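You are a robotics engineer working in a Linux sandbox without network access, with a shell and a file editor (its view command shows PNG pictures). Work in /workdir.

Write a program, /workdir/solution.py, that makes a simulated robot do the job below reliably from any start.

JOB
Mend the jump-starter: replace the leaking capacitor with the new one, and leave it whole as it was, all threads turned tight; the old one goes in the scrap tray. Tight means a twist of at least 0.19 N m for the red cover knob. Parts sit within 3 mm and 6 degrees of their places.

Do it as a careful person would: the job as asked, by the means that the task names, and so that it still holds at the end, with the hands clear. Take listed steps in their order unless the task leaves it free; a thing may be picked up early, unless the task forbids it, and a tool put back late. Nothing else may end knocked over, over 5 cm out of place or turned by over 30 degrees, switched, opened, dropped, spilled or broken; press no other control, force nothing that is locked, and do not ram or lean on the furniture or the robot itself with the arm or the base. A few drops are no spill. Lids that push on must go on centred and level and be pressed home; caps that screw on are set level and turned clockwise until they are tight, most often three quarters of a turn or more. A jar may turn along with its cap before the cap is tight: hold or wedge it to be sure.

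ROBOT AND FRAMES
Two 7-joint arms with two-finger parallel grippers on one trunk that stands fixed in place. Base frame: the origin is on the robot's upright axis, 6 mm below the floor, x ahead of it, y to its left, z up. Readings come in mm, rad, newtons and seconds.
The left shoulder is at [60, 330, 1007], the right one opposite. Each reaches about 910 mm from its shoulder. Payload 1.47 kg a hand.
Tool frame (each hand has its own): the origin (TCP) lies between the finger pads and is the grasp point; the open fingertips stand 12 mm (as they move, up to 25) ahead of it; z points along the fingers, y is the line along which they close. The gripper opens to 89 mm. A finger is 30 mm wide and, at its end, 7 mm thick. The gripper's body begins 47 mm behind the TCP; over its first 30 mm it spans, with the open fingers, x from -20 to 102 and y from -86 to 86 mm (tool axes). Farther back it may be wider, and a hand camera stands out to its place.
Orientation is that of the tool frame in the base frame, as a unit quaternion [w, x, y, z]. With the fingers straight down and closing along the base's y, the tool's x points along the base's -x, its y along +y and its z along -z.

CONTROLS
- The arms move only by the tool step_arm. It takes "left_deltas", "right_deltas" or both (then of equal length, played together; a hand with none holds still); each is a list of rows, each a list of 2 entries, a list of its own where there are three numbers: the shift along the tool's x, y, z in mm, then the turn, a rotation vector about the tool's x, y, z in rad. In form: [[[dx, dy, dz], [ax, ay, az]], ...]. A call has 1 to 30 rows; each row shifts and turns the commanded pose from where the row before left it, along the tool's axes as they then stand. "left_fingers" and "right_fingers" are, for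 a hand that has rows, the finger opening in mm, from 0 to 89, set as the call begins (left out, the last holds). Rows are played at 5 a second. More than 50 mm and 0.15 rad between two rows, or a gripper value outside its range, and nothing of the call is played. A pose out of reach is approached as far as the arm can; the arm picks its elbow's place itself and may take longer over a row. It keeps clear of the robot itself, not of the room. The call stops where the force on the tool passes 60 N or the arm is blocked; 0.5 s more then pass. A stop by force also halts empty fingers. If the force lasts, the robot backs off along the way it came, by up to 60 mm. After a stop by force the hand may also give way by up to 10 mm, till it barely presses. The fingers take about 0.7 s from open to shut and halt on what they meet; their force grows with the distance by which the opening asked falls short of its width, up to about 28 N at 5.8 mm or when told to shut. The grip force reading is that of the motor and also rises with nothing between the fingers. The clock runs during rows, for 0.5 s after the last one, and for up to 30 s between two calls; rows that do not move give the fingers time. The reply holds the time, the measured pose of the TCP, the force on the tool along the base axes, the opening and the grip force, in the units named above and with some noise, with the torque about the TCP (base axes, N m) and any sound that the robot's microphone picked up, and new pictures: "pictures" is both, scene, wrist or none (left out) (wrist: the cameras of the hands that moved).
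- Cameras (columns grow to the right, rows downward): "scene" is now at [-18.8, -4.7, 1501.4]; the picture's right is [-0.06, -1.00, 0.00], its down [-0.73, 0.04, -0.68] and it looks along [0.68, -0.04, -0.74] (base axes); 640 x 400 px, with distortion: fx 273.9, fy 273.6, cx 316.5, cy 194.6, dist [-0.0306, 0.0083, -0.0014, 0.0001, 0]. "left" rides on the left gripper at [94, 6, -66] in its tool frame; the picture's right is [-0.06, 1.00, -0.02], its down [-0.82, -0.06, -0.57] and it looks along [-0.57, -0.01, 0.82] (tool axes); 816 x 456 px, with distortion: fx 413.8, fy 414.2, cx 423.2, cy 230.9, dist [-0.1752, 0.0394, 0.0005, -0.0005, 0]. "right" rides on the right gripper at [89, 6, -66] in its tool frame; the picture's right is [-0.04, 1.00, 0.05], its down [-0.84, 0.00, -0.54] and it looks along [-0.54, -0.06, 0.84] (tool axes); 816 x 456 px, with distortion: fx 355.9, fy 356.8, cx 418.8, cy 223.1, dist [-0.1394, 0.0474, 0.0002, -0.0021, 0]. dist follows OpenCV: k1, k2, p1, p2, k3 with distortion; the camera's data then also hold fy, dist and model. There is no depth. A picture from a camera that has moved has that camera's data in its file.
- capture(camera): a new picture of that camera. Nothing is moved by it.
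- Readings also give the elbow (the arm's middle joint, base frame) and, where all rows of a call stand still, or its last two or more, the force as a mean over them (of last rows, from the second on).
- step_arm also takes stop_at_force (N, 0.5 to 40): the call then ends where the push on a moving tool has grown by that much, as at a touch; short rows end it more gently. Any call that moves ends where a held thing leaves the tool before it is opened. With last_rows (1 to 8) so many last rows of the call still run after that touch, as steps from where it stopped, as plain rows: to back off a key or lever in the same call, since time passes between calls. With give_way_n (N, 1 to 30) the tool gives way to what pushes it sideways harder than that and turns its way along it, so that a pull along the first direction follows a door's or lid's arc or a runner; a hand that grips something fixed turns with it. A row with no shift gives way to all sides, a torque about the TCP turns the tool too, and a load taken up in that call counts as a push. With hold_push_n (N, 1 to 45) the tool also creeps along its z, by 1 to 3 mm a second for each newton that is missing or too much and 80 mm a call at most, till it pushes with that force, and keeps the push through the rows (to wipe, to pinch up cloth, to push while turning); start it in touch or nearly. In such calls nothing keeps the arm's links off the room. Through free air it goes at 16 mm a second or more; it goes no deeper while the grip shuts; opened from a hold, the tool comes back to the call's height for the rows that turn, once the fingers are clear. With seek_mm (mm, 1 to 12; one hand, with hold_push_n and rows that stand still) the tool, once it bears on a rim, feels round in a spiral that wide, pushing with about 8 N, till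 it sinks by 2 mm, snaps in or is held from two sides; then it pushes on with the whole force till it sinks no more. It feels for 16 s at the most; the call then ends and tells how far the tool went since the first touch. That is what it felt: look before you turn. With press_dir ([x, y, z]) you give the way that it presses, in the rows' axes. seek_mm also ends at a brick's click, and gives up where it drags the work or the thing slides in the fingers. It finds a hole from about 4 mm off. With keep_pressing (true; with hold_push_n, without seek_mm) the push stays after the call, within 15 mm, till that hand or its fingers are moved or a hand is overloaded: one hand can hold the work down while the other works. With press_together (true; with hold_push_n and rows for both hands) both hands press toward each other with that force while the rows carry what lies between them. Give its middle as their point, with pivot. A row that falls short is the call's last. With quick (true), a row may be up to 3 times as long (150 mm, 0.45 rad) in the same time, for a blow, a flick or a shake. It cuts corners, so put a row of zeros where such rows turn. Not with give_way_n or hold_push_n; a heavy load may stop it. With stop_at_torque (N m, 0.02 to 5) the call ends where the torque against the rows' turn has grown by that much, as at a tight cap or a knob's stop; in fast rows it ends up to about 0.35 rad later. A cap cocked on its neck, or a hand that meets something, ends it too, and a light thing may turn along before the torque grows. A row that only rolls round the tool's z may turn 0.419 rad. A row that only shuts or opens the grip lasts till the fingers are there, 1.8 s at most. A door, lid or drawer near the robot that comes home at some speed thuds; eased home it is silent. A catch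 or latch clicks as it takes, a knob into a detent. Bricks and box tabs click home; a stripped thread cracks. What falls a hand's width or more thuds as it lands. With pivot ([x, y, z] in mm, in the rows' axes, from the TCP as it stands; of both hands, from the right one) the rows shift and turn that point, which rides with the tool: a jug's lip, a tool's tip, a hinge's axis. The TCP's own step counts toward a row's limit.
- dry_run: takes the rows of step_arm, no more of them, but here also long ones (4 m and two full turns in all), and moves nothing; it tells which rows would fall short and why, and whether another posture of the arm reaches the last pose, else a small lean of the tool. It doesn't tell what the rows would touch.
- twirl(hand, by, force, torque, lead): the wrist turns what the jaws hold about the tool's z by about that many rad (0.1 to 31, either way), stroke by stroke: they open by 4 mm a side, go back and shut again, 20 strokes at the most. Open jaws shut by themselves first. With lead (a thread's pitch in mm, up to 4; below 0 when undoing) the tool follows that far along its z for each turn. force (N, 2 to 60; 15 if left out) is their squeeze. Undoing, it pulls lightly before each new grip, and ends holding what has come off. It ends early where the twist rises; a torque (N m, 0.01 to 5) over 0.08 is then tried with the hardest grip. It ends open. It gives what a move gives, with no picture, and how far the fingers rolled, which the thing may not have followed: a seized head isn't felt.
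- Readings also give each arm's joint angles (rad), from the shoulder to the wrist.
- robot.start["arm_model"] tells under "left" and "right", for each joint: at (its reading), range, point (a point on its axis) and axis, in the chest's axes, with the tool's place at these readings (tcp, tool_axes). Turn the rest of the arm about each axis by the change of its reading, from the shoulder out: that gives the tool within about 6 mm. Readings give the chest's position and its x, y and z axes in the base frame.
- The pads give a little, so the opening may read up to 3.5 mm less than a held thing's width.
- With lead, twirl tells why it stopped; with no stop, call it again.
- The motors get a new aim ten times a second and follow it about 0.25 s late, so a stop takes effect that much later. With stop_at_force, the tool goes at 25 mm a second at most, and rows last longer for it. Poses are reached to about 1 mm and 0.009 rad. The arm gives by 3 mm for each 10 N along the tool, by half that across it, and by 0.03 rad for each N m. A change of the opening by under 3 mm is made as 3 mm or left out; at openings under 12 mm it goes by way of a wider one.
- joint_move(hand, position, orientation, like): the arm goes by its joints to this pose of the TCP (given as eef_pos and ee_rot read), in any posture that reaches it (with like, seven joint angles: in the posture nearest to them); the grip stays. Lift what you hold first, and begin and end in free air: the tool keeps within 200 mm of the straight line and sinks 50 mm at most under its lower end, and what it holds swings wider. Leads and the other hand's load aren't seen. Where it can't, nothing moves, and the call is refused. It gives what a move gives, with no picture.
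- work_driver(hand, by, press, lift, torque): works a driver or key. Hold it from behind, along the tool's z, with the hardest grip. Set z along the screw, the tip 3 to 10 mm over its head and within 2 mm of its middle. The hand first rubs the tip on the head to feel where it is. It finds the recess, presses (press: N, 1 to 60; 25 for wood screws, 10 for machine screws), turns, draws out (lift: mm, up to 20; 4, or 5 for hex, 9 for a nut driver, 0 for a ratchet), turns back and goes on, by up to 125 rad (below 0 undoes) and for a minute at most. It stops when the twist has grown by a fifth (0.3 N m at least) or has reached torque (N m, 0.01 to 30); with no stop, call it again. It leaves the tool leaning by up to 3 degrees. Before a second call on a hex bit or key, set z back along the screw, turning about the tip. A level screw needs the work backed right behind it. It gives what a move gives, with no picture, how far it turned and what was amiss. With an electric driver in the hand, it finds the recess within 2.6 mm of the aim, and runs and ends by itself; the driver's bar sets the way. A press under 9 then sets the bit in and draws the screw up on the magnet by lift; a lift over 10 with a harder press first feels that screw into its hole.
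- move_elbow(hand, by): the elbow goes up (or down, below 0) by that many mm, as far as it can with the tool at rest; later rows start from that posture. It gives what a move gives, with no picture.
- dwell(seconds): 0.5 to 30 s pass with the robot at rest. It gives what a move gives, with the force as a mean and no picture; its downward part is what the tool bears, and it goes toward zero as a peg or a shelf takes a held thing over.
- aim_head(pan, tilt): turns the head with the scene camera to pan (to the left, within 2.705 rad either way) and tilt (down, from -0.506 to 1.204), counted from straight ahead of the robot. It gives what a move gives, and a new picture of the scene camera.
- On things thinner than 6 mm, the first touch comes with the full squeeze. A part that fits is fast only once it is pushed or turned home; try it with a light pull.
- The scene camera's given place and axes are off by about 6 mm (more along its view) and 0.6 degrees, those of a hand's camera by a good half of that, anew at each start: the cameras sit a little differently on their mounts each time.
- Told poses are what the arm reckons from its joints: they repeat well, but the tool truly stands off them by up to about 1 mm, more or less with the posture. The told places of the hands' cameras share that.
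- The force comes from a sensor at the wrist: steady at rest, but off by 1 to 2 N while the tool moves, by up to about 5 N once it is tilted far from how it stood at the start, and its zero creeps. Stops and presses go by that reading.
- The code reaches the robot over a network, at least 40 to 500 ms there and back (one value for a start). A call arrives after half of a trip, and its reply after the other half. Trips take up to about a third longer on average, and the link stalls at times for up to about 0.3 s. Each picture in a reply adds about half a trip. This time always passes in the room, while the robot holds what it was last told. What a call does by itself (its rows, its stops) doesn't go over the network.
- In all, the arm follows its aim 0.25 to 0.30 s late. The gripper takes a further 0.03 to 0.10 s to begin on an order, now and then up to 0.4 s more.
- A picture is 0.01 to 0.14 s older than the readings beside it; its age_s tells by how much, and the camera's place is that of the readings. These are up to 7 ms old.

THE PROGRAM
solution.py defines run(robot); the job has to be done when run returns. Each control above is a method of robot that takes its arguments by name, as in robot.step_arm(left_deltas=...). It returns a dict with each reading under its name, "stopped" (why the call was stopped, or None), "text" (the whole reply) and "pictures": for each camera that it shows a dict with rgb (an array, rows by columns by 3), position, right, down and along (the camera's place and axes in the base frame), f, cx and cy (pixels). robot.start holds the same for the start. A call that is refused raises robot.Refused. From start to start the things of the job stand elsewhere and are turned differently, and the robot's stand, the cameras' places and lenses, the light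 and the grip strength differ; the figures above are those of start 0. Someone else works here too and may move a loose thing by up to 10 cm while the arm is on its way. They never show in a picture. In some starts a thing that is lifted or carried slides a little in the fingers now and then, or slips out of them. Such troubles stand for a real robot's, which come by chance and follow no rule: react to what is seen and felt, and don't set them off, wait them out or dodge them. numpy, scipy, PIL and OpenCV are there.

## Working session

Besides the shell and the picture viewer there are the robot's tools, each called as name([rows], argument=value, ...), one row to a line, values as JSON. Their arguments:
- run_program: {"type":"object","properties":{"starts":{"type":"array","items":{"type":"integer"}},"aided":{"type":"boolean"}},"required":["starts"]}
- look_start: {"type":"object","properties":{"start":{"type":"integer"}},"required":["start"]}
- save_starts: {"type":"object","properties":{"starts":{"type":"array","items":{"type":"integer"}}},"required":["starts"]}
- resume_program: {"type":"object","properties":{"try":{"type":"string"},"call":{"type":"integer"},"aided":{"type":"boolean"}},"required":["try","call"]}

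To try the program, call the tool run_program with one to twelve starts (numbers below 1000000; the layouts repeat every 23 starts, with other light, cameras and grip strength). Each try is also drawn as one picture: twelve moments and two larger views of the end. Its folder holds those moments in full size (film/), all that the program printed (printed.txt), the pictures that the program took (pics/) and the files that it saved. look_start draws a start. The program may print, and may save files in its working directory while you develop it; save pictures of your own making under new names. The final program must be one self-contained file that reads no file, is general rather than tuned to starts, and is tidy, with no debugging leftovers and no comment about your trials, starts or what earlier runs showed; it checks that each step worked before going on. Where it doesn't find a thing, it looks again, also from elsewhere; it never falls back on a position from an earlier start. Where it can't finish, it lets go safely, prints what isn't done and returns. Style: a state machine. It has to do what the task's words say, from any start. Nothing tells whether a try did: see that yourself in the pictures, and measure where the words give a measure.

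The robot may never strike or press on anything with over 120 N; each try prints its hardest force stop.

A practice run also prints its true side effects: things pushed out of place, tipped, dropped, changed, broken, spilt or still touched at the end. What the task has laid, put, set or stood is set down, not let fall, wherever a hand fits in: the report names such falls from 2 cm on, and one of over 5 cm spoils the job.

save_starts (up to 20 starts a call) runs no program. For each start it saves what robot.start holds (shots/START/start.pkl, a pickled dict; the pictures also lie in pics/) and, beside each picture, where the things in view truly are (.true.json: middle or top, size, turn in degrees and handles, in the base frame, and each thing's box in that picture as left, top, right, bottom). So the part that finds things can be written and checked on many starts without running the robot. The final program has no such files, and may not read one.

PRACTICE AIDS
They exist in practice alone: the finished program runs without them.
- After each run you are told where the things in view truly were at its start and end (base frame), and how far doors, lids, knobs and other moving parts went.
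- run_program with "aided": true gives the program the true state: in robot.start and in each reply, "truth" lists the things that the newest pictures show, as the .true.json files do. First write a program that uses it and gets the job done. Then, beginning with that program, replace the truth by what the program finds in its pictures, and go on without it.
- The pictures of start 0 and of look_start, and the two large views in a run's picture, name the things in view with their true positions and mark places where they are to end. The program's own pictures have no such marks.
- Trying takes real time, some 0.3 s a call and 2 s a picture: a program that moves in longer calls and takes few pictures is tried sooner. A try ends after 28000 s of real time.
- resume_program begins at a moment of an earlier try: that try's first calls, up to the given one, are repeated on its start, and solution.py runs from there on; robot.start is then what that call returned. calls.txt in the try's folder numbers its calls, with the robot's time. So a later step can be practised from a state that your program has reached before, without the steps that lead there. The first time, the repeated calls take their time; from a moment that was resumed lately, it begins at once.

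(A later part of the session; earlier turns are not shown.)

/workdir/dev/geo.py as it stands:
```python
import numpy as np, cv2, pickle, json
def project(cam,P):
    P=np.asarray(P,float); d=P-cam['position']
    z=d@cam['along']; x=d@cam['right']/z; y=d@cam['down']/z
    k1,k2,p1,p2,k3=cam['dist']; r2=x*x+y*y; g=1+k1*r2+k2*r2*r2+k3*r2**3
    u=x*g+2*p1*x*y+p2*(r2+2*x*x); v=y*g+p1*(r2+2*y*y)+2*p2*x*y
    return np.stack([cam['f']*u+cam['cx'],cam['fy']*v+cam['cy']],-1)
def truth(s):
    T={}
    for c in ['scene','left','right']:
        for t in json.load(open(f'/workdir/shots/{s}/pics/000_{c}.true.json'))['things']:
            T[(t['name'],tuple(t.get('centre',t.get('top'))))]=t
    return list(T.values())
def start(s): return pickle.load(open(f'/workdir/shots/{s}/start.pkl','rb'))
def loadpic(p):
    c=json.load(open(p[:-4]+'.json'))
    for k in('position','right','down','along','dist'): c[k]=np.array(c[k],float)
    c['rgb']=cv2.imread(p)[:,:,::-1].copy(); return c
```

```bash
cd /workdir && cat src/g_job.py dev/dbg.py
```

```text
# ---------------------------------------------------------------- the job

TURN = 2 * np.pi
LEAD = 1.0 / TURN       # rise of a knob for each rad that it is undone
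THREAD_LENGTH = 5.7
SNUG_TWIST = 0.10       # N m, as are the next two
TIGHT_TWIST = 0.19
AIMED_TWIST = 0.28
VANTAGES = ((660.0, 35 * DEG), (730.0, 35 * DEG), (600.0, 10 * DEG))    # x and lean of the hands for an overview
TRIES = 4


class Job:
    """The state machine. Each state is a method that does one step, checks it and returns the next state."""

    def __init__(self, robot):
        self.hands = Hands(Link(robot))
        self.work = None
        self.loosened = False
        self.scrapped = False
        self.tight = False
        self.setbacks = Counter()
        self.vantages = cycle(VANTAGES)

    def run(self):
        state = self.survey
        while state:
            try:
                state = state()
            except Trouble as trouble:
                print(f"{state.__name__}: {trouble}")
                self.setbacks[state] += 1
                if self.setbacks[state] > TRIES:
                    state = self.give_up
                else:
                    state = self.recover if self.work else self.survey

    def next_step(self):
        """The first step that is still to be done."""
        work = self.work
        knobs_on = [knob for knob in work.knobs if knob in work.fitted]
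        if work.new not in work.fitted:
            if knobs_on:
                return self.remove_knob if self.loosened else self.loosen
            if work.cover in work.fitted:
                return self.remove_cover
            if work.seat is None:
                return self.find_leak
            return self.fit_capacitor if self.scrapped else self.scrap_capacitor
        if work.cover not in work.fitted:
            return self.fit_cover
        if any(knob.rise for knob in knobs_on):
            return self.screw_down
        if knobs_on != work.knobs:
            return self.fit_knob
        return self.finish if self.tight else self.tighten

    # States

    def survey(self):
        """Finds the things, and learns from views all round how the cameras sit on the hands."""
        hands = self.hands
        for arm in hands.arms:
            arm.unfold()
        views = hands.overview(*next(self.vantages))
        device = find_device(views)
        if not device:
            raise Trouble("the jump-starter is not to be seen")
        balance_colours(views, device)
        hands.work = Workplace(device, views)
        top = device.place([0, 0, COVER_Z])
        for arm in hands.arms:
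            bearing = arm.bearing(top)
            views.append(hands.look_at(arm, top, bearing, 35 * DEG))
            over = arm.drawn_in(Pose(top + 85 * UP, bearing))
            for roll in (-120, 0, 120):
                hands.travel(arm, over.turned(roll * DEG * arm.sign), settle=1)
                views.append(hands.look(arm))
        work = hands.work = Workplace(fit_device(device, views), views)
        work.take_stock(views)
        for part in (work.tray, work.new):
            self.place_of(part)
        self.work = work
        return self.next_step()

    def loosen(self):
        """Breaks both knobs loose. Each hand keeps the case from turning with the other one's knob."""
        for arm, knob, zero in self.grip_knobs(1):
            start = arm.pose
            for _ in range(TRIES):
                for step in range(1, 11):
                    arm.move(start.turned(3 * step * DEG), settle=2)
                if abs(arm.twist - zero) < SNUG_TWIST:
                    break
                self.swing_back(arm, start)
                self.hands.shut_on(arm, knob)
            else:
                raise Trouble(f"the {knob.name} does not come loose")
        self.loosened = True
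        self.release_knobs()
        return self.next_step()

    def remove_knob(self):
        work, hands = self.work, self.hands
        knob = next(knob for knob in work.knobs if knob in work.fitted)
        arm, grasp, sweep = self.plan_turning(knob, lambda arm, pose: hands.plan_parking(arm, knob, pose))
        grasp = self.straddle_knob(arm, knob, grasp)
        below = grasp.point[2] - work.home(knob).origin[2]
        for _ in range(round(10 * TURN / sweep)):
            idle = arm.force[2]
            end = grasp.turned(sweep).raised(LEAD * sweep)
            self.stroke(arm, knob, end)
            knob.rise = min(knob.rise + LEAD * sweep, THREAD_LENGTH)
            if knob.rise > 0.75 * THREAD_LENGTH and not self.thread_holds(arm, idle):
                work.fitted.remove(knob)
                knob.rise = 0.0
                hands.hold = Hold(arm, knob, 0.0, below)
                hands.park()
                return self.next_step()
            grasp = grasp.at_height(work.home(knob).origin[2] + below)
            self.swing_back(arm, end, grasp)
        raise Trouble(f"the {knob.name} does not come off")

    def remove_cover(self):
        self.take_out(self.work.cover, None, STUD_Z - LEDGE_Z)
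        self.hands.park()
        return self.next_step()

    def find_leak(self):
        work, hands = self.work, self.hands
        arm, _ = hands.ways(work.case.origin)[0]
        for heading in (work.case.yaw, work.case.yaw + np.pi, 0.0):
            view = self.view_case(arm, heading)
            stains = [self.stain(view, x) for x in SEAT_X]
            clean, worst = sorted(stains)[-2:]
            if worst > clean + 0.5:
                work.seat = stains.index(worst)
                return self.next_step()
        raise Trouble("no capacitor is seen to leak")

    def scrap_capacitor(self):
        work, hands = self.work, self.hands
        if work.old in work.fitted:
            self.take_out(work.old, self.scrap_place(), LEDGE_Z - SEAT_Z)
        else:
            self.fetch(work.old, self.scrap_place())
        arm = hands.hold.arm
        put = hands.grasp(arm, LEAKING, self.scrap_place(), arm.pose.lean, work.obstacles(work.tray))
        hands.sight_part(work.tray, hands.look_at(arm, work.tray.thing.origin, put.heading, put.lean))
        hands.set_down(self.scrap_place(), put)
        hands.sight_part(work.old, hands.look(arm))
        self.scrapped = work.scrapped
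        return self.next_step()

    def fit_capacitor(self):
        work = self.work
        arm = self.put_in(work.new, LEDGE_Z - SEAT_Z)
        self.check_seated(work.new, showing_only(work.home(work.new), "top").solids, arm)
        return self.next_step()

    def fit_cover(self):
        work = self.work
        arm = self.put_in(work.cover, STUD_Z - LEDGE_Z)
        self.check_seated(work.cover, COVER.solids[-1:], arm)
        return self.next_step()

    def fit_knob(self):
        work, hands = self.work, self.hands
        knob = next(knob for knob in work.knobs if knob not in work.fitted)
        place, obstacles = self.place_of(knob), work.obstacles(knob)
        arm, grasp, sweep = self.plan_turning(
            knob, lambda arm, pose: hands.grasp(arm, KNOB, place, pose.lean, obstacles))
        hands.pick_up(arm, knob, hands.grasp(arm, KNOB, place, grasp.lean, obstacles))
        hands.sight_case(hands.look_at(arm, work.home(knob).origin, self.outboard(knob), height=50))
        self.start_thread(arm, knob, hands.hold.pose_for(work.home(knob), grasp.turned(sweep)), sweep)
        knob.rise = THREAD_LENGTH - LEAD * sweep
        work.fitted.add(knob)
        hands.let_go()
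        return self.next_step()

    def screw_down(self):
        work = self.work
        knob = next(knob for knob in work.knobs if knob in work.fitted and knob.rise)
        arm, grasp, sweep = self.plan_turning(knob, lambda arm, pose: True)
        grasp = self.straddle_knob(arm, knob, grasp.turned(sweep))
        below = grasp.point[2] - work.home(knob).origin[2]
        for _ in range(round(9 * TURN / sweep)):
            end = grasp.turned(-sweep).raised(-LEAD * sweep)
            if (self.stroke(arm, knob, end, swing=0.41 if knob.rise > 1.5 else 0.2, stop_at_torque=SNUG_TWIST)
                    and arm.move(arm.pose.turned(-15 * DEG), swing=0.05, stop_at_torque=SNUG_TWIST)):
                knob.rise = 0.0
                arm.set_fingers(self.hands.opening(KNOB))
                return self.next_step()
            knob.rise = max(knob.rise - LEAD * sweep, 0.1)
            grasp = grasp.at_height(work.home(knob).origin[2] + below)
            self.swing_back(arm, grasp)
        raise Trouble(f"the {knob.name} does not come down")

    def tighten(self):
        """Turns both knobs tight. Each hand keeps the case from turning with the other one's knob."""
        twists = {knob: self.wrench(arm, knob, zero) for arm, knob, zero in self.grip_knobs(-1)}
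        self.release_knobs()
        for knob, twist in twists.items():
            print(f"The {knob.name} is turned to {twist:.2f} N m.")
            if twist < SNUG_TWIST:
                knob.rise = 0.1
        if min(twists.values()) < TIGHT_TWIST + 0.02:
            raise Trouble("a knob is not tight")
        self.tight = True
        return self.next_step()

    def finish(self):
        self.hands.come_free()
        print("The capacitor is replaced, the jump-starter is closed and the old one is in the scrap tray.")

    def recover(self):
        """Frees the hands and looks how everything stands."""
        work, hands = self.work, self.hands
        hands.come_free()
        views = hands.overview(*next(self.vantages))
        if not (work.sight_case(views) or work.sight_case(views, 120, 30 * DEG)):
            raise Trouble("the jump-starter is not to be seen")
        work.take_stock(views)
        self.scrapped = self.scrapped or work.scrapped
        return self.next_step()

    def give_up(self):
        try:
            self.hands.come_free()
        except Trouble as trouble:
            print(f"give_up: {trouble}")
        step = self.next_step() if self.work else self.survey
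        print(f"The job is not done: it stands before the step {step.__name__}.")

    # Looking at the jump-starter

    @staticmethod
    def place_of(part):
        if not part.thing:
            raise Trouble(f"the {part.name} is not to be seen")
        return part.thing

    def outboard(self, knob):
        return self.work.case.yaw + np.pi * self.work.knobs.index(knob)

    def view_case(self, arm, heading, target=None):
        target = self.work.case.place([0, 0, COVER_Z]) if target is None else target
        view = self.hands.look_at(arm, target, heading, fingers=89)
        self.hands.sight_case(view)
        return view

    def check_seated(self, part, solids, arm):
        view = self.view_case(arm, arm.pose.heading)
        home = replace(self.work.home(part), solids=solids)
        seen = refine(search(home, [view], 6)[1], [view])
        off = np.linalg.norm(seen.origin - home.origin)
        print("   SEATED", part.name, seen.origin - home.origin, support(seen, [view]))

    def stain(self, view, x):
        """How much a seat's capacitor looks crusted brown on top rather than grey in a teal rim."""
        capacitor = self.work.in_case(CAPACITOR, x, SEAT_Z)
        brown = view.read(view.share["red"], view.project(capacitor.place(drum(9, 58, 59))))
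        rim = contrast(showing_only(capacitor, "top"), [view], level_grid(1, 1, 1.0), 1.5).max()
        return np.nan_to_num(brown).mean() - rim

    # Carrying

    def scrap_place(self):
        tray = self.place_of(self.work.tray)
        return Thing(LEAKING.solids, tray.origin + 4 * UP, tray.yaw, self.work.scale)

    def take_out(self, part, target, depth):
        """Lifts a fitted part clear of the jump-starter."""
        work, hands = self.work, self.hands
        planned = work.home(part)
        arm, grasp = hands.plan_carry(part, planned, target)
        self.view_case(arm, grasp.heading)
        grasp = following(grasp, planned, work.home(part))
        hands.travel(arm, grasp, fingers=hands.opening(part.kind), settle=1)
        hands.straddle(arm, grasp)
        hands.take_hold(arm, part, work.home(part))
        arm.ease(grasp.raised(depth * work.scale + 3), force=12)
        work.fitted.remove(part)

    def fetch(self, part, target):
        """Picks a loose part up so that it can go to the target."""
        arm, grasp = self.hands.plan_carry(part, self.place_of(part), target)
        self.hands.pick_up(arm, part, grasp)

    def put_in(self, part, depth):
        """Takes a loose part to its place in the jump-starter and lowers it home. Returns the arm."""
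        work, hands = self.work, self.hands
        self.fetch(part, work.home(part))
        arm = hands.hold.arm
        put = hands.grasp(arm, part.kind, work.home(part), arm.pose.lean, work.obstacles())
        hands.travel(arm, put, settle=1)
        if part.kind.is_round:
            hands.sight_case(hands.look(arm))
        put = hands.hold.pose_for(work.home(part), put)
        arm.ease(put.raised(depth * work.scale + 8), settle=1)
        arm.reach(arm.pose)
        for _ in range(3):
            if arm.pose.point[2] > put.point[2] + 8:
                arm.feel(arm.pose.at_height(put.point[2] + 6), 6, step=3)
            height = arm.touch_down(put.point[2], 6)
            hands.check_hold()
            if height < 2.5:
                break
            arm.seek(8, 3)
        if not -4 < height < 9:
            raise Trouble(f"the {part.name} does not go home")
        work.fitted.add(part)
        hands.let_go()
        return arm

    # Turning

    def plan_turning(self, knob, suits):
        """The arm, its pose at the clockwise end of a stroke on the knob, and the stroke's sweep."""
        work, hands = self.work, self.hands
        tips = work.home(knob).place([0, 0, KNOB.tips])
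        outline, obstacles = hand_outline(hands.opening(KNOB)), work.obstacles(knob)
        for arm, lean in hands.ways(tips):
            sweep = (120 if lean else 240) * DEG
            for middle in (0, 30 * arm.sign, -30 * arm.sign):
                poses = [Pose.with_tips_at(tips, arm.bearing(tips) + middle * DEG + turn, lean)
                         for turn in np.linspace(-sweep / 2, sweep / 2, 9)]
                if all(arm.reaches(pose.at_height(hands.carry_z(pose) + 3)) and clearance(pose, outline, obstacles) > 2
                       for pose in poses):
                    if suits(arm, poses[0]):
                        return arm, poses[0], sweep
                    break
        raise Trouble(f"no hand gets at the {knob.name}")

    def straddle_knob(self, arm, knob, grasp, looked=False):
        """Sets the open fingers round a fitted knob as it is seen from close by. Returns their pose."""
        work, hands = self.work, self.hands
        if not looked:
            self.view_case(arm, self.outboard(knob), work.home(knob).origin)
        hands.fly(arm, replace(grasp, point=work.home(knob).origin), fingers=hands.opening(KNOB), settle=1)
        view = hands.look(arm)
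        score, seen = search(work.home(knob), [view], 6)
        if score < 0.4:
            raise Trouble(f"the {knob.name} is not on its stud")
        grasp = replace(grasp, point=at_height(refine(seen, [view]).origin, grasp.point[2]))
        print("   KNOB", grasp.point - work.home(knob).origin)
        hands.straddle(arm, grasp)
        return grasp

    def stroke(self, arm, knob, end, **options):
        """Grips the knob and turns it. Tells whether the turn was stopped."""
        stop = arm.move(end, fingers=0, wait=2, **options)
        if not self.hands.grips(arm, knob):
            raise Trouble(f"the fingers missed the {knob.name}")
        return bool(stop)

    def swing_back(self, arm, *poses):
        arm.move(*poses, fingers=self.hands.opening(KNOB), wait=2)

    @staticmethod
    def thread_holds(arm, idle, lift=12):
        """Pulls the gripped knob up bit by bit. Tells whether its thread holds it back."""
        for _ in range(0, lift, 2):
            arm.move(arm.pose.raised(2), settle=3)
            if arm.force[2] - idle < -2:
                return True
        return False

    def start_thread(self, arm, knob, home, sweep):
        """Sets the held knob on its stud and turns it till the thread takes."""
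        tip = (STUD_Z - COVER_Z) * self.work.scale
        self.hands.travel(arm, home)
        arm.ease(home.raised(tip + 5), settle=3)
        arm.reach(arm.pose)
        idle = arm.force[2]
        for attempt in range(3):
            if arm.touch_down(home.point[2] + THREAD_LENGTH, 4) > 2 and attempt:
                arm.seek(6, 2)
            start = replace(home, point=arm.pose.point)
            arm.move(start, start.turned(-sweep), swing=0.3, hold_push_n=4, press_dir=(-UP @ home.axes).tolist())
            arm.adopt_measured()
            self.hands.check_hold()
            if self.thread_holds(arm, idle, 8):
                return
            arm.reach(home.raised(tip + 3))
        raise Trouble(f"the {knob.name} does not take its thread")

    def plan_wrenching(self, arm, knob, way):
        """A grasp that leans away from the other knob and leaves room for a short stroke this way round."""
        hands = self.hands
        tips = self.work.home(knob).place([0, 0, KNOB.tips])
        outline, obstacles = hand_outline(hands.opening(KNOB)), self.work.obstacles(knob)
        for lean in -LEANS[3:]:
            for back in (0, 10, -10, 20, -20, 30, 40):
                middle = Pose.with_tips_at(tips, self.outboard(knob) + back * DEG * arm.sign, lean)
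                poses = [middle.turned(way * turn * DEG) for turn in (-15, 0, 15)]
                if all(arm.reaches(pose.at_height(hands.carry_z(pose))) and clearance(pose, outline, obstacles) > 2
                       for pose in poses):
                    return poses[0]
        raise Trouble(f"the {arm.side} hand does not get at the {knob.name}")

    def grip_knobs(self, way):
        """Each hand grips the knob on its side. Returns the arms with their knobs and their idle twists."""
        work, hands = self.work, self.hands
        arm, _ = hands.ways(work.case.origin)[0]
        self.view_case(arm, self.outboard(work.knobs[hands.arms.index(arm)]))
        grips = []
        for arm in sorted(hands.arms, key=lambda other: other is not arm):
            knob = work.knobs[hands.arms.index(arm)]
            self.straddle_knob(arm, knob, self.plan_wrenching(arm, knob, way), looked=True)
            arm.move(settle=4)
            grips.append((arm, knob, arm.twist))
            hands.shut_on(arm, knob)
        return grips

    def release_knobs(self):
        for arm in self.hands.arms:
            arm.set_fingers(self.hands.opening(KNOB))

    def wrench(self, arm, knob, zero):
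        """Turns the gripped knob in small steps till it is tight. Returns the twist that it bore."""
        start, twists = arm.pose, [0.0]
        for _ in range(TRIES):
            for step in range(1, 11):
                arm.move(start.turned(-3 * DEG * step), settle=3)
                twists.append(arm.twist - zero)
                if min(twists[-2:]) > AIMED_TWIST:
                    return twists[-1]
            self.swing_back(arm, start)
            self.hands.shut_on(arm, knob)
        return max(map(min, zip(twists, twists[1:])))


def run(robot):
    Job(robot).run()


# ---- development hooks
import sys, json, time, inspect, pickle
np.set_printoptions(precision=1, suppress=True, linewidth=200)
_f=lambda v,d=1:'['+' '.join('%.*f'%(d,x) for x in v)+']'
_J=[None]; _T=[[]]; _n=[0]
_call=Link.call
def call(self,control,**k):
    if _L: print('   ',_S())
    r=_call(self,control,**k); _n[0]+=1
    names=[f.function for f in inspect.stack(0)[1:7] if f.function not in('move','fly','feel','run','call','w','<module>','<listcomp>','_run_code','run_path','_run_module_code')]
    if control=='capture':
        _T[0]=[t for t in r.get('truth',[]) if 'centre' in t]
        print('%d PIC'%_n[0],k['camera'],'/'.join(names[1:4])); return r
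    side=k.get('hand') or ('left' if 'left_deltas' in k else 'right')
    if _J[0] is None: return r
    a=_J[0].hands.arms[side=='right']; m=a.measured
    print('%d %s t%.0f'%(_n[0],side[0],r['clock']),'/'.join(names[:3]),_f(m.point),'h%.1f l%.1f'%(m.heading/DEG,m.lean/DEG),'e'+_f(m.point-a.pose.point),'F'+_f(a.force),'tw%.2f'%a.twist,'g',a.gap)
    for ln in r['text'].split('\n'):
        if not ln.startswith(('clock','left_','right_','chest','head','stops so far')) and 'joints allow' not in ln: print('     |',ln.replace('the force on the tool changed by as much as was asked; the commanded pose now lies on the row\'s line, as far along as the tool got','touch')[:200])
    return r
Link.call=call
def _err(th,name):
    c=[t for t in _T[0] if t['name']==name]
    if not c: return ''
    t=min(c,key=lambda t:np.linalg.norm(np.array(t['centre'][:2])-th.origin[:2]))
    return 'err '+_f(th.origin[:2]-t['centre'][:2])+' yaw %.1f z %.1f tilt %d'%(wrap(2*(th.yaw-t['yaw']*DEG))/2/DEG,th.origin[2]-t['foot_top_z'][0],t['tilt'])
_search=search
def search(thing,views,spread,turn=0.0):
    s,t=_search(thing,views,spread,turn)
    _L.append('srch %.2f'%s+_f((t.origin-thing.origin)[:2],0)); return s,t
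_L=[]
def _S():
    t=' '.join(_L); _L.clear(); return t
_support=support
def support(thing,views,name=None):
    s=_support(thing,views,name); _L.append('sup %.2f'%s); return s
def _after(cls,name,f):
    g=getattr(cls,name)
    def w(self,*a,**k):
        r=g(self,*a,**k); f(self,r,*a); return r
    w.__name__=name; setattr(cls,name,w)
_after(Workplace,'sight_case',lambda s,r,*a:print('   CASE',r,_f(s.case.origin),'%.2f'%(s.case.yaw/DEG),'s%.3f'%s.scale,_err(s.case.moved(turn_z(s.case.yaw)@[0,1.2,0]),'jump-starter case'),_S()))
_N={'left knob':'red cover knob','right knob':'red cover knob','cover':'black cover','new capacitor':'capacitor'}
_after(Workplace,'sight_part',lambda s,r,p,*a:print('   PART',r,p.name,_f(p.thing.origin),_err(p.thing,_N.get(p.name,p.name)),_S()))
_after(Workplace,'find_loose',lambda s,r,p,*a:print('   FIND',p.name,p.thing and (_f(p.thing.origin),_err(p.thing,_N.get(p.name,p.name))),_S()))
_after(Hands,'take_hold',lambda s,r,*a:print('   HOLD %.1f %.1f'%(s.hold.ahead,s.hold.below)))
_after(Job,'stain',lambda s,r,v,x:print('   STAIN %.2f'%r,_f((refine(showing_only(s.work.in_case(CAPACITOR,x,SEAT_Z),'top'),[v]).origin-s.work.case.origin)@turn_z(s.work.case.yaw)/s.work.scale)))
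_after(Job,'next_step',lambda s,r:print('== STATE',r.__name__))
def run(robot):
    out=sys.stdout
    sys.stdout=open('log.txt','w',buffering=1)
    _J[0]=Job(robot); _J[0].run()
```

View /workdir/start0/pics/000_scene.png

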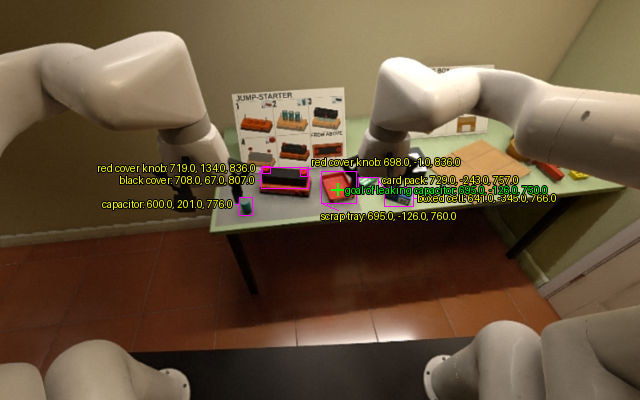

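```bash
cd /workdir && ls runs | tail -30 && ls runs/018_start66 && ls runs/018_start66/film && cat dev/x1.py && cat dev/off.py && cat mont.py && nproc && cat start0/pics/000_scene.json | head -50
```

```text
013_start2
013_start3
013_start4
014_start4
015_start46
015_start47
015_start49
015_start51
015_start53
015_start56
015_start57
015_start58
015_start59
015_start61
015_start66
015_start68
016_start47
016_start50
016_start53
016_start66
017_start47
017_start50
017_start53
017_start66
018_start47
018_start50
018_start53
018_start66
019_start66
020_start66
calls.txt
film
film.png
log.txt
pics
printed.txt
solution.py
00_0s.png
01_24s.png
02_71s.png
03_96s.png
04_121s.png
05_182s.png
06_230s.png
07_329s.png
08_410s.png
09_509s.png
10_706s.png
11_744s.png
import sys
def run(robot):
    sys.stdout=open('log.txt','w',buffering=1)
    link=Link(robot); link.call('dwell',seconds=0.5); L,R=Arm(link,'left'),Arm(link,'right')
    def yaw(a):
        T=[t for t in link.call('capture',camera=a.side)['truth'] if 'centre' in t]
        k=min([t for t in T if 'knob' in t['name']],key=lambda t:np.linalg.norm(np.array(t['centre'])-a.pose.point)); c=[t for t in T if 'case' in t['name']]
        return k['yaw'],c and c[0]['yaw'],k['foot_top_z']
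    def rep(a,tag,n=8):
        t=[]
        for i in range(n): link.call('dwell',seconds=0.5); t.append(a.twist)
        print(tag,a.side,'h%.1f'%(a.measured.heading/DEG),'tw %.3f sd %.3f'%(np.mean(t),np.std(t)),np.round(t,2),a.reading('mean force'),a.reading('finger_force'),a.gap,yaw(a))
    def regrip(a,lean,tips,f=0,h=None):
        a.set_fingers(45); p=a.pose; z=833.6+tips
        a.reach(Pose.with_tips_at(at_height(p.point,z),p.heading if h is None else h,lean*DEG)); rep(a,'open l%d t%.1f f%.1f'%(lean,tips,f),2); a.set_fingers(f); rep(a,'shut')
    def turn(a,n,by=-4):
        for i in range(n): a.move(a.pose.turned(by*DEG)); rep(a,'turn')
    h=L.pose.heading
    regrip(L,0,2); L.move(L.pose.turned(30*DEG),swing=0.05); rep(L,'undone'); turn(L,16)
    regrip(L,0,2,h=h); L.move(L.pose.turned(40*DEG),swing=0.05); rep(L,'undone'); regrip(L,0,2,28,h=h+20*DEG); turn(L,14)
    regrip(L,0,2,h=h); L.move(L.pose.turned(40*DEG),swing=0.05); rep(L,'undone'); regrip(L,-12,2,h=h+20*DEG); turn(L,16)
import glob,json,time,sys
exec(open('/workdir/src/a_geom.py').read()); exec(open('/workdir/src/b_arm.py').read()); exec(open('/workdir/src/c_vision.py').read())
import os
if os.path.exists('/workdir/src/d_things.py'): exec(open('/workdir/src/d_things.py').read())
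sys.path.insert(0,'/workdir'); sys.path.insert(0,'/workdir/dev')
from mont import mont
from geo import loadpic
np.set_printoptions(precision=2,suppress=True,linewidth=200)
def draw(view,things,within=2,crop=None):
    im=np.nan_to_num(view.raw*view.camera.gain,nan=90).clip(0,255).astype(np.uint8)[:,:,::-1].copy()
    for t in things:
        for s,p,tg in t.outlines(view):
            for u in view.project(t.place(p)): cv2.circle(im,tuple(np.int32(np.clip(u,-1e4,1e4)*16)),18,(0,255,0),-1,cv2.LINE_AA,4)
        for e in find_edges(t,[view],within):
            for u in e.pixels: cv2.circle(im,tuple(np.int32(u*16)),12,(255,0,0),-1,cv2.LINE_AA,4)
    return im
def load(d):
    cams={'left':Camera(),'right':Camera()}
    fs=[f for f in sorted(glob.glob(d+'/pics/*.png')) if 'scene' not in f and '/000_' not in f]
    return cams,[View(loadpic(f),cams['left' if 'left' in f else 'right']) for f in fs]
from geo import start as _st
import pickle
def load2(d,gap=89):
    """views with finger masks; the tool pose is derived from the start picture of the same camera"""
    cams={'left':Camera(),'right':Camera()}; V=[]
    for f in sorted(glob.glob(d+'/pics/*.png')):
        if 'scene' in f or '/000_' in f: continue
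        side='left' if 'left' in f else 'right'
        p=loadpic(f); p0=loadpic(d+f'/pics/000_{side}.png'); A=lambda p:np.array([p['right'],p['down'],p['along']]).T
        R=A(p)@A(p0).T@np.diag([-1.,1,-1]); tcp=p['position']-R@[91,6,-66]
        V.append(View(p,cams[side],[tcp+h@R.T for h in finger_hulls(gap)]))
    return cams,V
import sys,cv2,numpy as np
def mont(files,out,cols=3,scale=1.0,crop=None,rot=False):
    ims=[]
    for f in files:
        im=cv2.imread(f) if isinstance(f,str) else f
        if crop: im=im[crop[1]:crop[3],crop[0]:crop[2]]
        if rot: im=im[::-1,::-1].copy()
        im=cv2.resize(im,None,fx=scale,fy=scale,interpolation=cv2.INTER_CUBIC if scale>1 else cv2.INTER_AREA)
        ims.append(im)
    h=max(i.shape[0] for i in ims); w=max(i.shape[1] for i in ims)
    rows=(len(ims)+cols-1)//cols
    M=np.zeros((rows*h,cols*w,3),np.uint8)
    for k,i in enumerate(ims):
        M[k//cols*h:k//cols*h+i.shape[0],k%cols*w:k%cols*w+i.shape[1]]=i
    cv2.imwrite(out,M)
2
{"position": [-18.8, -4.7, 1501.4], "right": [-0.057, -0.9984, 0.0], "down": [-0.7341, 0.0419, -0.6777], "along": [0.6766, -0.0386, -0.7353], "f": 273.9, "cx": 316.5, "cy": 194.6, "fy": 273.6, "dist": [-0.0306, 0.0083, -0.0014, 0.0001, 0], "model": "radial", "age_s": 0.127}
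```

View /workdir/runs/018_start66/film.png

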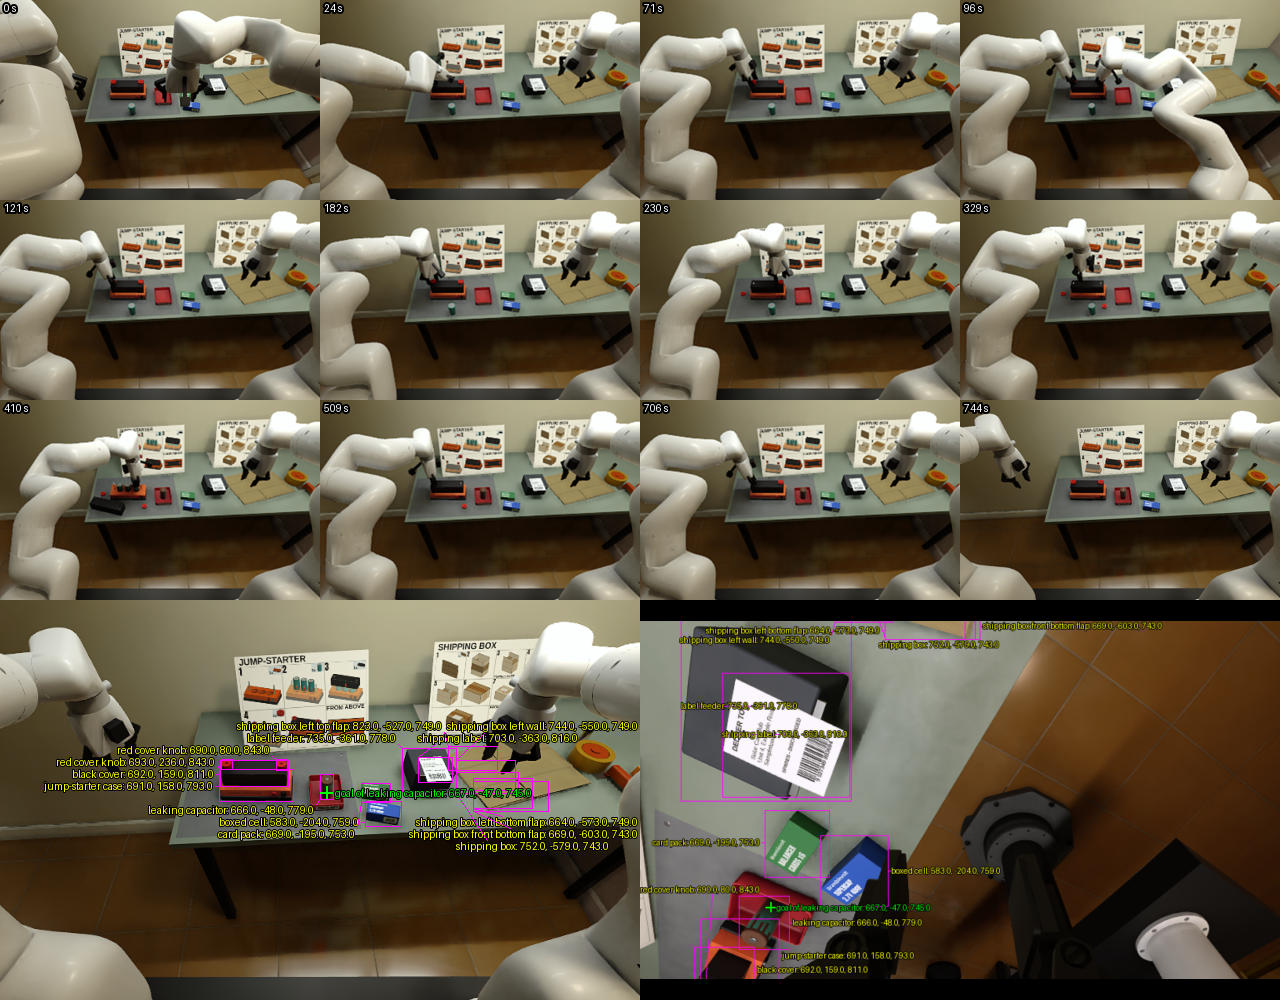

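```bash
cd /workdir && cat runs/018_start66/printed.txt | tail -20; cat runs/020_start66/log.txt | cut -c1-200; ls runs/018_start66/pics | head -5; cat shots/0/pics/*left*.true.json 2>/dev/null | head -c 2500; ls shots/0 shots/0/pics
```

```text
open l0 t2.0 f0.0 left h104.2 tw -0.010 sd 0.000 [-0.01 -0.01] [-0.3  -1.02  0.46] 0.1 44.9 (33.0, -91.0, [835.0, 851.0])
shut left h104.3 tw 0.060 sd 0.069 [ 0.14  0.1  -0.02  0.04 -0.01  0.05  0.18 -0.  ] [-3.84 -3.76  1.07] 27.9 29.5 (33.0, -91.0, [835.0, 851.0])
undone left h133.8 tw 0.006 sd 0.005 [-0.    0.01  0.01  0.    0.01  0.01 -0.    0.01] [ 0.41 -1.05  0.64] 27.9 29.3 (61.0, -91.0, [835.0, 851.0])
turn left h130.3 tw 0.005 sd 0.007 [ 0.01 -0.01 -0.    0.01  0.01 -0.    0.01  0.01] [ 0.52 -1.14  0.7 ] 27.7 29.3 (58.0, -91.0, [835.0, 851.0])
turn left h126.4 tw -0.030 sd 0.016 [-0.01 -0.04 -0.04 -0.04 -0.   -0.05 -0.03 -0.03] [-0.2  -1.08  0.72] 27.7 29.3 (54.0, -91.0, [835.0, 851.0])
turn left h122.2 tw 0.035 sd 0.015 [0.01 0.02 0.05 0.02 0.05 0.04 0.05 0.04] [-1.93 -1.11  0.89] 28.3 29.3 (49.0, -91.0, [835.0, 851.0])
turn left h117.9 tw 0.009 sd 0.068 [ 0.09  0.04 -0.07  0.05  0.06 -0.07  0.06 -0.09] [-1.   -1.17  1.04] 27.8 29.3 (44.0, -91.0, [835.0, 851.0])
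turn left h114.3 tw 0.011 sd 0.068 [-0.02  0.02  0.11 -0.04 -0.06  0.1   0.06 -0.08] [-1.36 -0.97  0.87] 27.9 29.3 (40.0, -91.0, [835.0, 851.0])
turn left h110.4 tw 0.057 sd 0.070 [ 0.15  0.1  -0.05  0.03  0.14 -0.04  0.06  0.07] [-1.42 -0.71  0.53] 28.0 29.3 (36.0, -91.0, [835.0, 851.0])
turn left h106.3 tw 0.045 sd 0.084 [ 0.16  0.    0.04  0.1  -0.01  0.15 -0.11  0.03] [-0.84 -0.65  0.44] 27.7 29.3 (32.0, -91.0, [835.0, 851.0])
turn left h102.3 tw 0.010 sd 0.122 [ 0.12 -0.05 -0.05  0.23 -0.19  0.05 -0.08  0.05] [-0.21  0.1   0.5 ] 27.6 29.3 (29.0, -91.0, [835.0, 851.0])
turn left h98.4 tw 0.151 sd 0.046 [0.14 0.06 0.19 0.21 0.12 0.13 0.17 0.19] [ 0.06 -0.47  0.58] 27.7 29.3 (25.0, -91.0, [835.0, 851.0])
turn left h94.5 tw 0.176 sd 0.079 [0.29 0.18 0.26 0.02 0.15 0.12 0.17 0.22] [ 0.24 -1.34  0.56] 28.2 29.3 (21.0, -92.0, [835.0, 851.0])
turn left h90.4 tw 0.269 sd 0.093 [0.46 0.27 0.16 0.32 0.22 0.32 0.24 0.16] [ 0.44 -0.76  0.65] 27.8 29.3 (18.0, -91.0, [835.0, 851.0])
turn left h86.5 tw 0.322 sd 0.117 [0.51 0.45 0.37 0.19 0.3  0.32 0.13 0.31] [ 0.48 -0.57  0.63] 27.5 29.5 (15.0, -91.0, [835.0, 851.0])
turn left h82.5 tw 0.182 sd 0.120 [0.3  0.35 0.33 0.14 0.17 0.09 0.06 0.02] [0.92 1.52 0.57] 27.9 29.5 (14.0, -92.0, [835.0, 851.0])
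turn left h78.4 tw 0.241 sd 0.084 [0.38 0.37 0.27 0.19 0.19 0.19 0.2  0.14] [0.83 1.7  0.59] 27.9 30.0 (14.0, -92.0, [835.0, 851.0])
turn left h74.2 tw 0.119 sd 0.105 [ 0.29  0.11  0.21  0.15  0.11  0.15 -0.05 -0.02] [-0.7  -0.65  0.61] 27.9 30.0 (14.0, -92.0, [835.0, 851.0])
turn left h70.2 tw 0.052 sd 0.096 [ 0.13  0.23  0.1   0.02  0.08 -0.04 -0.08 -0.02] [-0.46  1.83  0.54] 27.6 30.0 (14.0, -92.0, [835.0, 851.0])
open l0 t2.0 f0.0 left h104.1 tw -0.010 sd 0.000 [-0.01 -0.01] [-0.71 -1.03  0.52] 0.2 44.9 (14.0, -92.0, [835.0, 851.0])
shut left h104.1 tw -0.033 sd 0.044 [ 0.01 -0.1  -0.04 -0.09  0.02 -0.04 -0.04  0.02] [ 0.12 -0.79  0.99] 28.2 30.0 (14.0, -92.0, [835.0, 851.0])
undone left h143.9 tw -0.067 sd 0.104 [-0.15 -0.09 -0.13  0.07 -0.16 -0.16 -0.05  0.13] [-0.52 -1.24  0.67] 27.9 29.3 (37.0, -91.0, [835.0, 851.0])
open l0 t2.0 f28.0 left h123.9 tw -0.010 sd 0.000 [-0.01 -0.01] [-0.33 -0.96  0.57] 0.1 45.1 (37.0, -91.0, [835.0, 851.0])
shut left h123.9 tw -0.046 sd 0.046 [-0.01 -0.03 -0.1   0.01  0.01 -0.11 -0.05 -0.09] [-0.56 -1.38  0.89] 18.4 30.0 (37.0, -91.0, [835.0, 851.0])
turn left h120.2 tw 0.026 sd 0.054 [ 0.08  0.    0.04  0.08  0.06  0.05 -0.09 -0.01] [-0.71 -1.12  0.84] 17.1 30.0 (37.0, -91.0, [835.0, 851.0])
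turn left h115.9 tw -0.031 sd 0.054 [ 0.01  0.06 -0.07 -0.13 -0.02 -0.01 -0.02 -0.07] [-0.32 -1.48  0.78] 16.3 29.5 (37.0, -91.0, [835.0, 851.0])
turn left h112.2 tw -0.012 sd 0.092 [ 0.06 -0.09  0.13  0.09 -0.01 -0.13 -0.12 -0.03] [-0.51 -1.3   0.88] 26.9 29.3 (35.0, -91.0, [835.0, 851.0])
turn left h108.1 tw 0.019 sd 0.055 [ 0.03  0.1   0.    0.02  0.08 -0.07 -0.05  0.04] [ 0.31 -1.02  1.02] 27.4 29.3 (32.0, -91.0, [835.0, 851.0])
turn left h104.3 tw 0.029 sd 0.132 [ 0.3   0.05  0.05 -0.05  0.09 -0.13  0.06 -0.14] [-0.85 -1.08  0.4 ] 27.2 29.3 (29.0, -91.0, [835.0, 851.0])
turn left h100.0 tw 0.122 sd 0.122 [ 0.35  0.08  0.13  0.17  0.22  0.11 -0.05 -0.03] [-1.51 -0.51  1.08] 26.9 29.3 (26.0, -91.0, [835.0, 851.0])
turn left h96.1 tw 0.186 sd 0.074 [0.31 0.17 0.3  0.19 0.1  0.16 0.15 0.11] [ 1.12 -1.98  0.52] 27.4 29.3 (22.0, -91.0, [835.0, 851.0])
turn left h92.2 tw 0.186 sd 0.114 [0.48 0.17 0.17 0.13 0.16 0.12 0.16 0.1 ] [ 0.16 -1.44  0.78] 27.2 29.3 (20.0, -92.0, [835.0, 851.0])
turn left h88.5 tw 0.163 sd 0.171 [ 0.41  0.26  0.1  -0.01  0.02  0.07  0.01  0.44] [ 0.95 -1.34  0.18] 27.5 29.5 (17.0, -92.0, [835.0, 851.0])
turn left h84.5 tw 0.201 sd 0.138 [ 0.39  0.31  0.3   0.31  0.18 -0.01  0.06  0.07] [1.48 1.21 0.66] 28.1 29.5 (15.0, -92.0, [835.0, 851.0])
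turn left h80.1 tw 0.163 sd 0.038 [0.23 0.2  0.16 0.15 0.15 0.18 0.1  0.13] [ 0.53 -1.88  0.67] 17.5 30.0 (14.0, -92.0, [835.0, 851.0])
turn left h76.4 tw 0.151 sd 0.057 [0.22 0.2  0.18 0.17 0.15 0.16 0.03 0.1 ] [1.36 1.46 0.66] 17.5 30.0 (15.0, -91.0, [835.0, 851.0])
turn left h72.0 tw 0.037 sd 0.061 [ 0.18  0.06 -0.01  0.01  0.02 -0.03  0.01  0.06] [-0.48 -0.3   0.74] 17.9 30.0 (15.0, -92.0, [835.0, 851.0])
turn left h68.1 tw -0.014 sd 0.046 [ 0.04  0.06  0.03 -0.02 -0.06 -0.05 -0.05 -0.06] [-0.85 -1.36  0.66] 17.3 30.0 (15.0, -91.0, [835.0, 851.0])
open l0 t2.0 f0.0 left h104.2 tw -0.020 sd 0.000 [-0.02 -0.02] [-0.25 -0.95  0.59] 0.1 44.9 (15.0, -91.0, [835.0, 851.0])
shut left h104.2 tw 0.017 sd 0.027 [ 0.07  0.02  0.02  0.03  0.02 -0.02  0.02 -0.02] [0.64 0.13 1.05] 27.8 30.0 (15.0, -91.0, [835.0, 851.0])
undone left h143.8 tw 0.003 sd 0.100 [ 0.07 -0.11  0.1   0.05 -0.11  0.11  0.06 -0.15] [-0.34 -1.39  0.83] 27.9 29.3 (37.0, -91.0, [835.0, 851.0])
open l-12 t2.0 f0.0 left h124.2 tw 0.027 sd 0.005 [0.02 0.03] [-0.56 -0.9   0.74] 0.1 45.1 (37.0, -91.0, [835.0, 851.0])
shut left h124.1 tw -0.001 sd 0.022 [-0.03  0.01 -0.    0.04  0.01 -0.01  0.01 -0.03] [-0.2   1.74  0.94] 27.8 30.0 (37.0, -91.0, [835.0, 851.0])
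turn left h120.3 tw 0.103 sd 0.056 [0.21 0.08 0.04 0.17 0.04 0.12 0.08 0.09] [-0.35  2.13  0.68] 27.5 30.0 (34.0, -91.0, [835.0, 851.0])
turn left h116.2 tw 0.026 sd 0.048 [ 0.06  0.09  0.    0.02  0.07 -0.01  0.04 -0.07] [ 0.21 -1.39  0.61] 26.9 29.5 (34.0, -91.0, [835.0, 851.0])
turn left h112.2 tw 0.047 sd 0.150 [ 0.21  0.23  0.17  0.16 -0.1  -0.12 -0.07 -0.11] [-1.03 -1.35  1.04] 26.0 29.3 (34.0, -91.0, [835.0, 851.0])
turn left h108.3 tw 0.105 sd 0.118 [ 0.26  0.19  0.07  0.11  0.16  0.2  -0.08 -0.08] [-0.96 -1.42  0.95] 25.9 29.3 (31.0, -91.0, [835.0, 851.0])
turn left h104.3 tw 0.152 sd 0.119 [0.23 0.37 0.08 0.24 0.19 0.01 0.   0.09] [-0.42 -1.76  1.13] 25.9 29.3 (28.0, -91.0, [835.0, 851.0])
turn left h100.3 tw 0.202 sd 0.090 [0.32 0.32 0.19 0.17 0.1  0.1  0.3  0.13] [-0.93 -3.68  1.04] 26.2 29.3 (25.0, -91.0, [835.0, 851.0])
turn left h96.5 tw 0.228 sd 0.049 [0.25 0.31 0.23 0.29 0.18 0.17 0.21 0.19] [ 0.4  -1.32  1.15] 25.7 29.3 (22.0, -91.0, [835.0, 851.0])
turn left h92.7 tw 0.271 sd 0.101 [0.37 0.28 0.24 0.34 0.3  0.02 0.32 0.3 ] [-1.02 -1.11  0.93] 25.9 29.3 (19.0, -91.0, [835.0, 851.0])
turn left h88.5 tw 0.290 sd 0.082 [0.43 0.37 0.19 0.2  0.22 0.28 0.26 0.36] [-1.6  -1.41  1.13] 26.2 29.3 (16.0, -91.0, [835.0, 851.0])
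turn left h84.4 tw 0.275 sd 0.081 [0.36 0.23 0.35 0.27 0.14 0.32 0.17 0.35] [-4.6  -0.62  1.62] 26.7 29.5 (14.0, -91.0, [835.0, 851.0])
turn left h80.5 tw 0.170 sd 0.111 [0.38 0.15 0.14 0.06 0.19 0.11 0.3  0.02] [-1.44 -2.05  0.92] 27.4 30.0 (14.0, -91.0, [835.0, 851.0])
turn left h76.4 tw 0.211 sd 0.074 [0.35 0.29 0.21 0.24 0.2  0.16 0.13 0.12] [-3.39 -0.32  0.7 ] 28.0 30.0 (13.0, -92.0, [835.0, 851.0])
turn left h72.3 tw 0.067 sd 0.116 [ 0.19  0.24  0.15 -0.01 -0.03  0.1  -0.01 -0.11] [-1.83 -1.45  0.92] 28.0 30.0 (13.0, -92.0, [835.0, 851.0])
turn left h68.1 tw -0.037 sd 0.065 [ 0.    0.06  0.04 -0.09 -0.09 -0.01 -0.09 -0.11] [-1.7   1.62  1.18] 27.7 30.0 (13.0, -92.0, [835.0, 851.0])
turn left h64.3 tw 0.002 sd 0.071 [ 0.07 -0.01  0.1  -0.02  0.02 -0.01  0.02 -0.16] [-1.79  0.06  0.63] 27.0 29.5 (13.0, -92.0, [835.0, 851.0])
turn left h60.1 tw 0.079 sd 0.083 [ 0.19  0.    0.18  0.03  0.14  0.07  0.09 -0.06] [-1.07 -1.84  0.59] 25.8 29.3 (13.0, -92.0, [835.0, 851.0])
000_left.json
000_left.png
000_right.json
000_right.png
000_scene.json
{"time_s": 0.0, "things": [{"name": "capacitor", "centre": [600.0, 201.0, 776.0], "size": [33.0, 33.0, 61.0], "yaw": 130.0, "tilt": 0, "foot_top_z": [746.0, 807.0], "box": [430, 248, 459, 297]}, {"name": "black cover", "centre": [708.0, 67.0, 807.0], "size": [163.0, 49.0, 43.0], "yaw": -99.0, "tilt": 0, "foot_top_z": [786.0, 829.0], "box": [286, 324, 411, 377]}, {"name": "red cover knob", "centre": [719.0, 134.0, 836.0], "size": [27.0, 27.0, 14.0], "yaw": -99.0, "tilt": 0, "foot_top_z": [829.0, 843.0], "box": [389, 364, 409, 381]}, {"name": "red cover knob", "centre": [698.0, -1.0, 836.0], "size": [27.0, 27.0, 14.0], "yaw": -99.0, "tilt": 0, "foot_top_z": [829.0, 843.0], "box": [286, 357, 308, 376]}, {"name": "jump scrap", "top": [695.0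, -126.0, 750.0], "size": [91.0, 124.0], "yaw": -77.0}, {"name": "boxed cell", "centre": [641.0, -345.0, 766.0], "size": [90.0, 43.0, 40.0], "yaw": -117.0, "tilt": 0, "foot_top_z": [746.0, 786.0], "box": [51, 277, 123, 332]}, {"name": "scrap tray", "centre": [695.0, -126.0, 760.0], "size": [97.0, 130.0, 29.0], "yaw": -77.0, "tilt": 0, "foot_top_z": [746.0, 775.0], "box": [175, 282, 275, 354]}, {"name": "card pack", "centre": [729.0, -243.0, 757.0], "size": [80.0, 46.0, 22.0], "yaw": -54.0, "tilt": 0, "foot_top_z": [746.0, 769.0], "box": [142, 314, 196, 362]}]}shots/0:
pics
start.pkl

shots/0/pics:
000_left.json
000_left.png
000_left.true.json
000_right.json
000_right.png
000_right.true.json
000_scene.json
000_scene.png
000_scene.true.json
```

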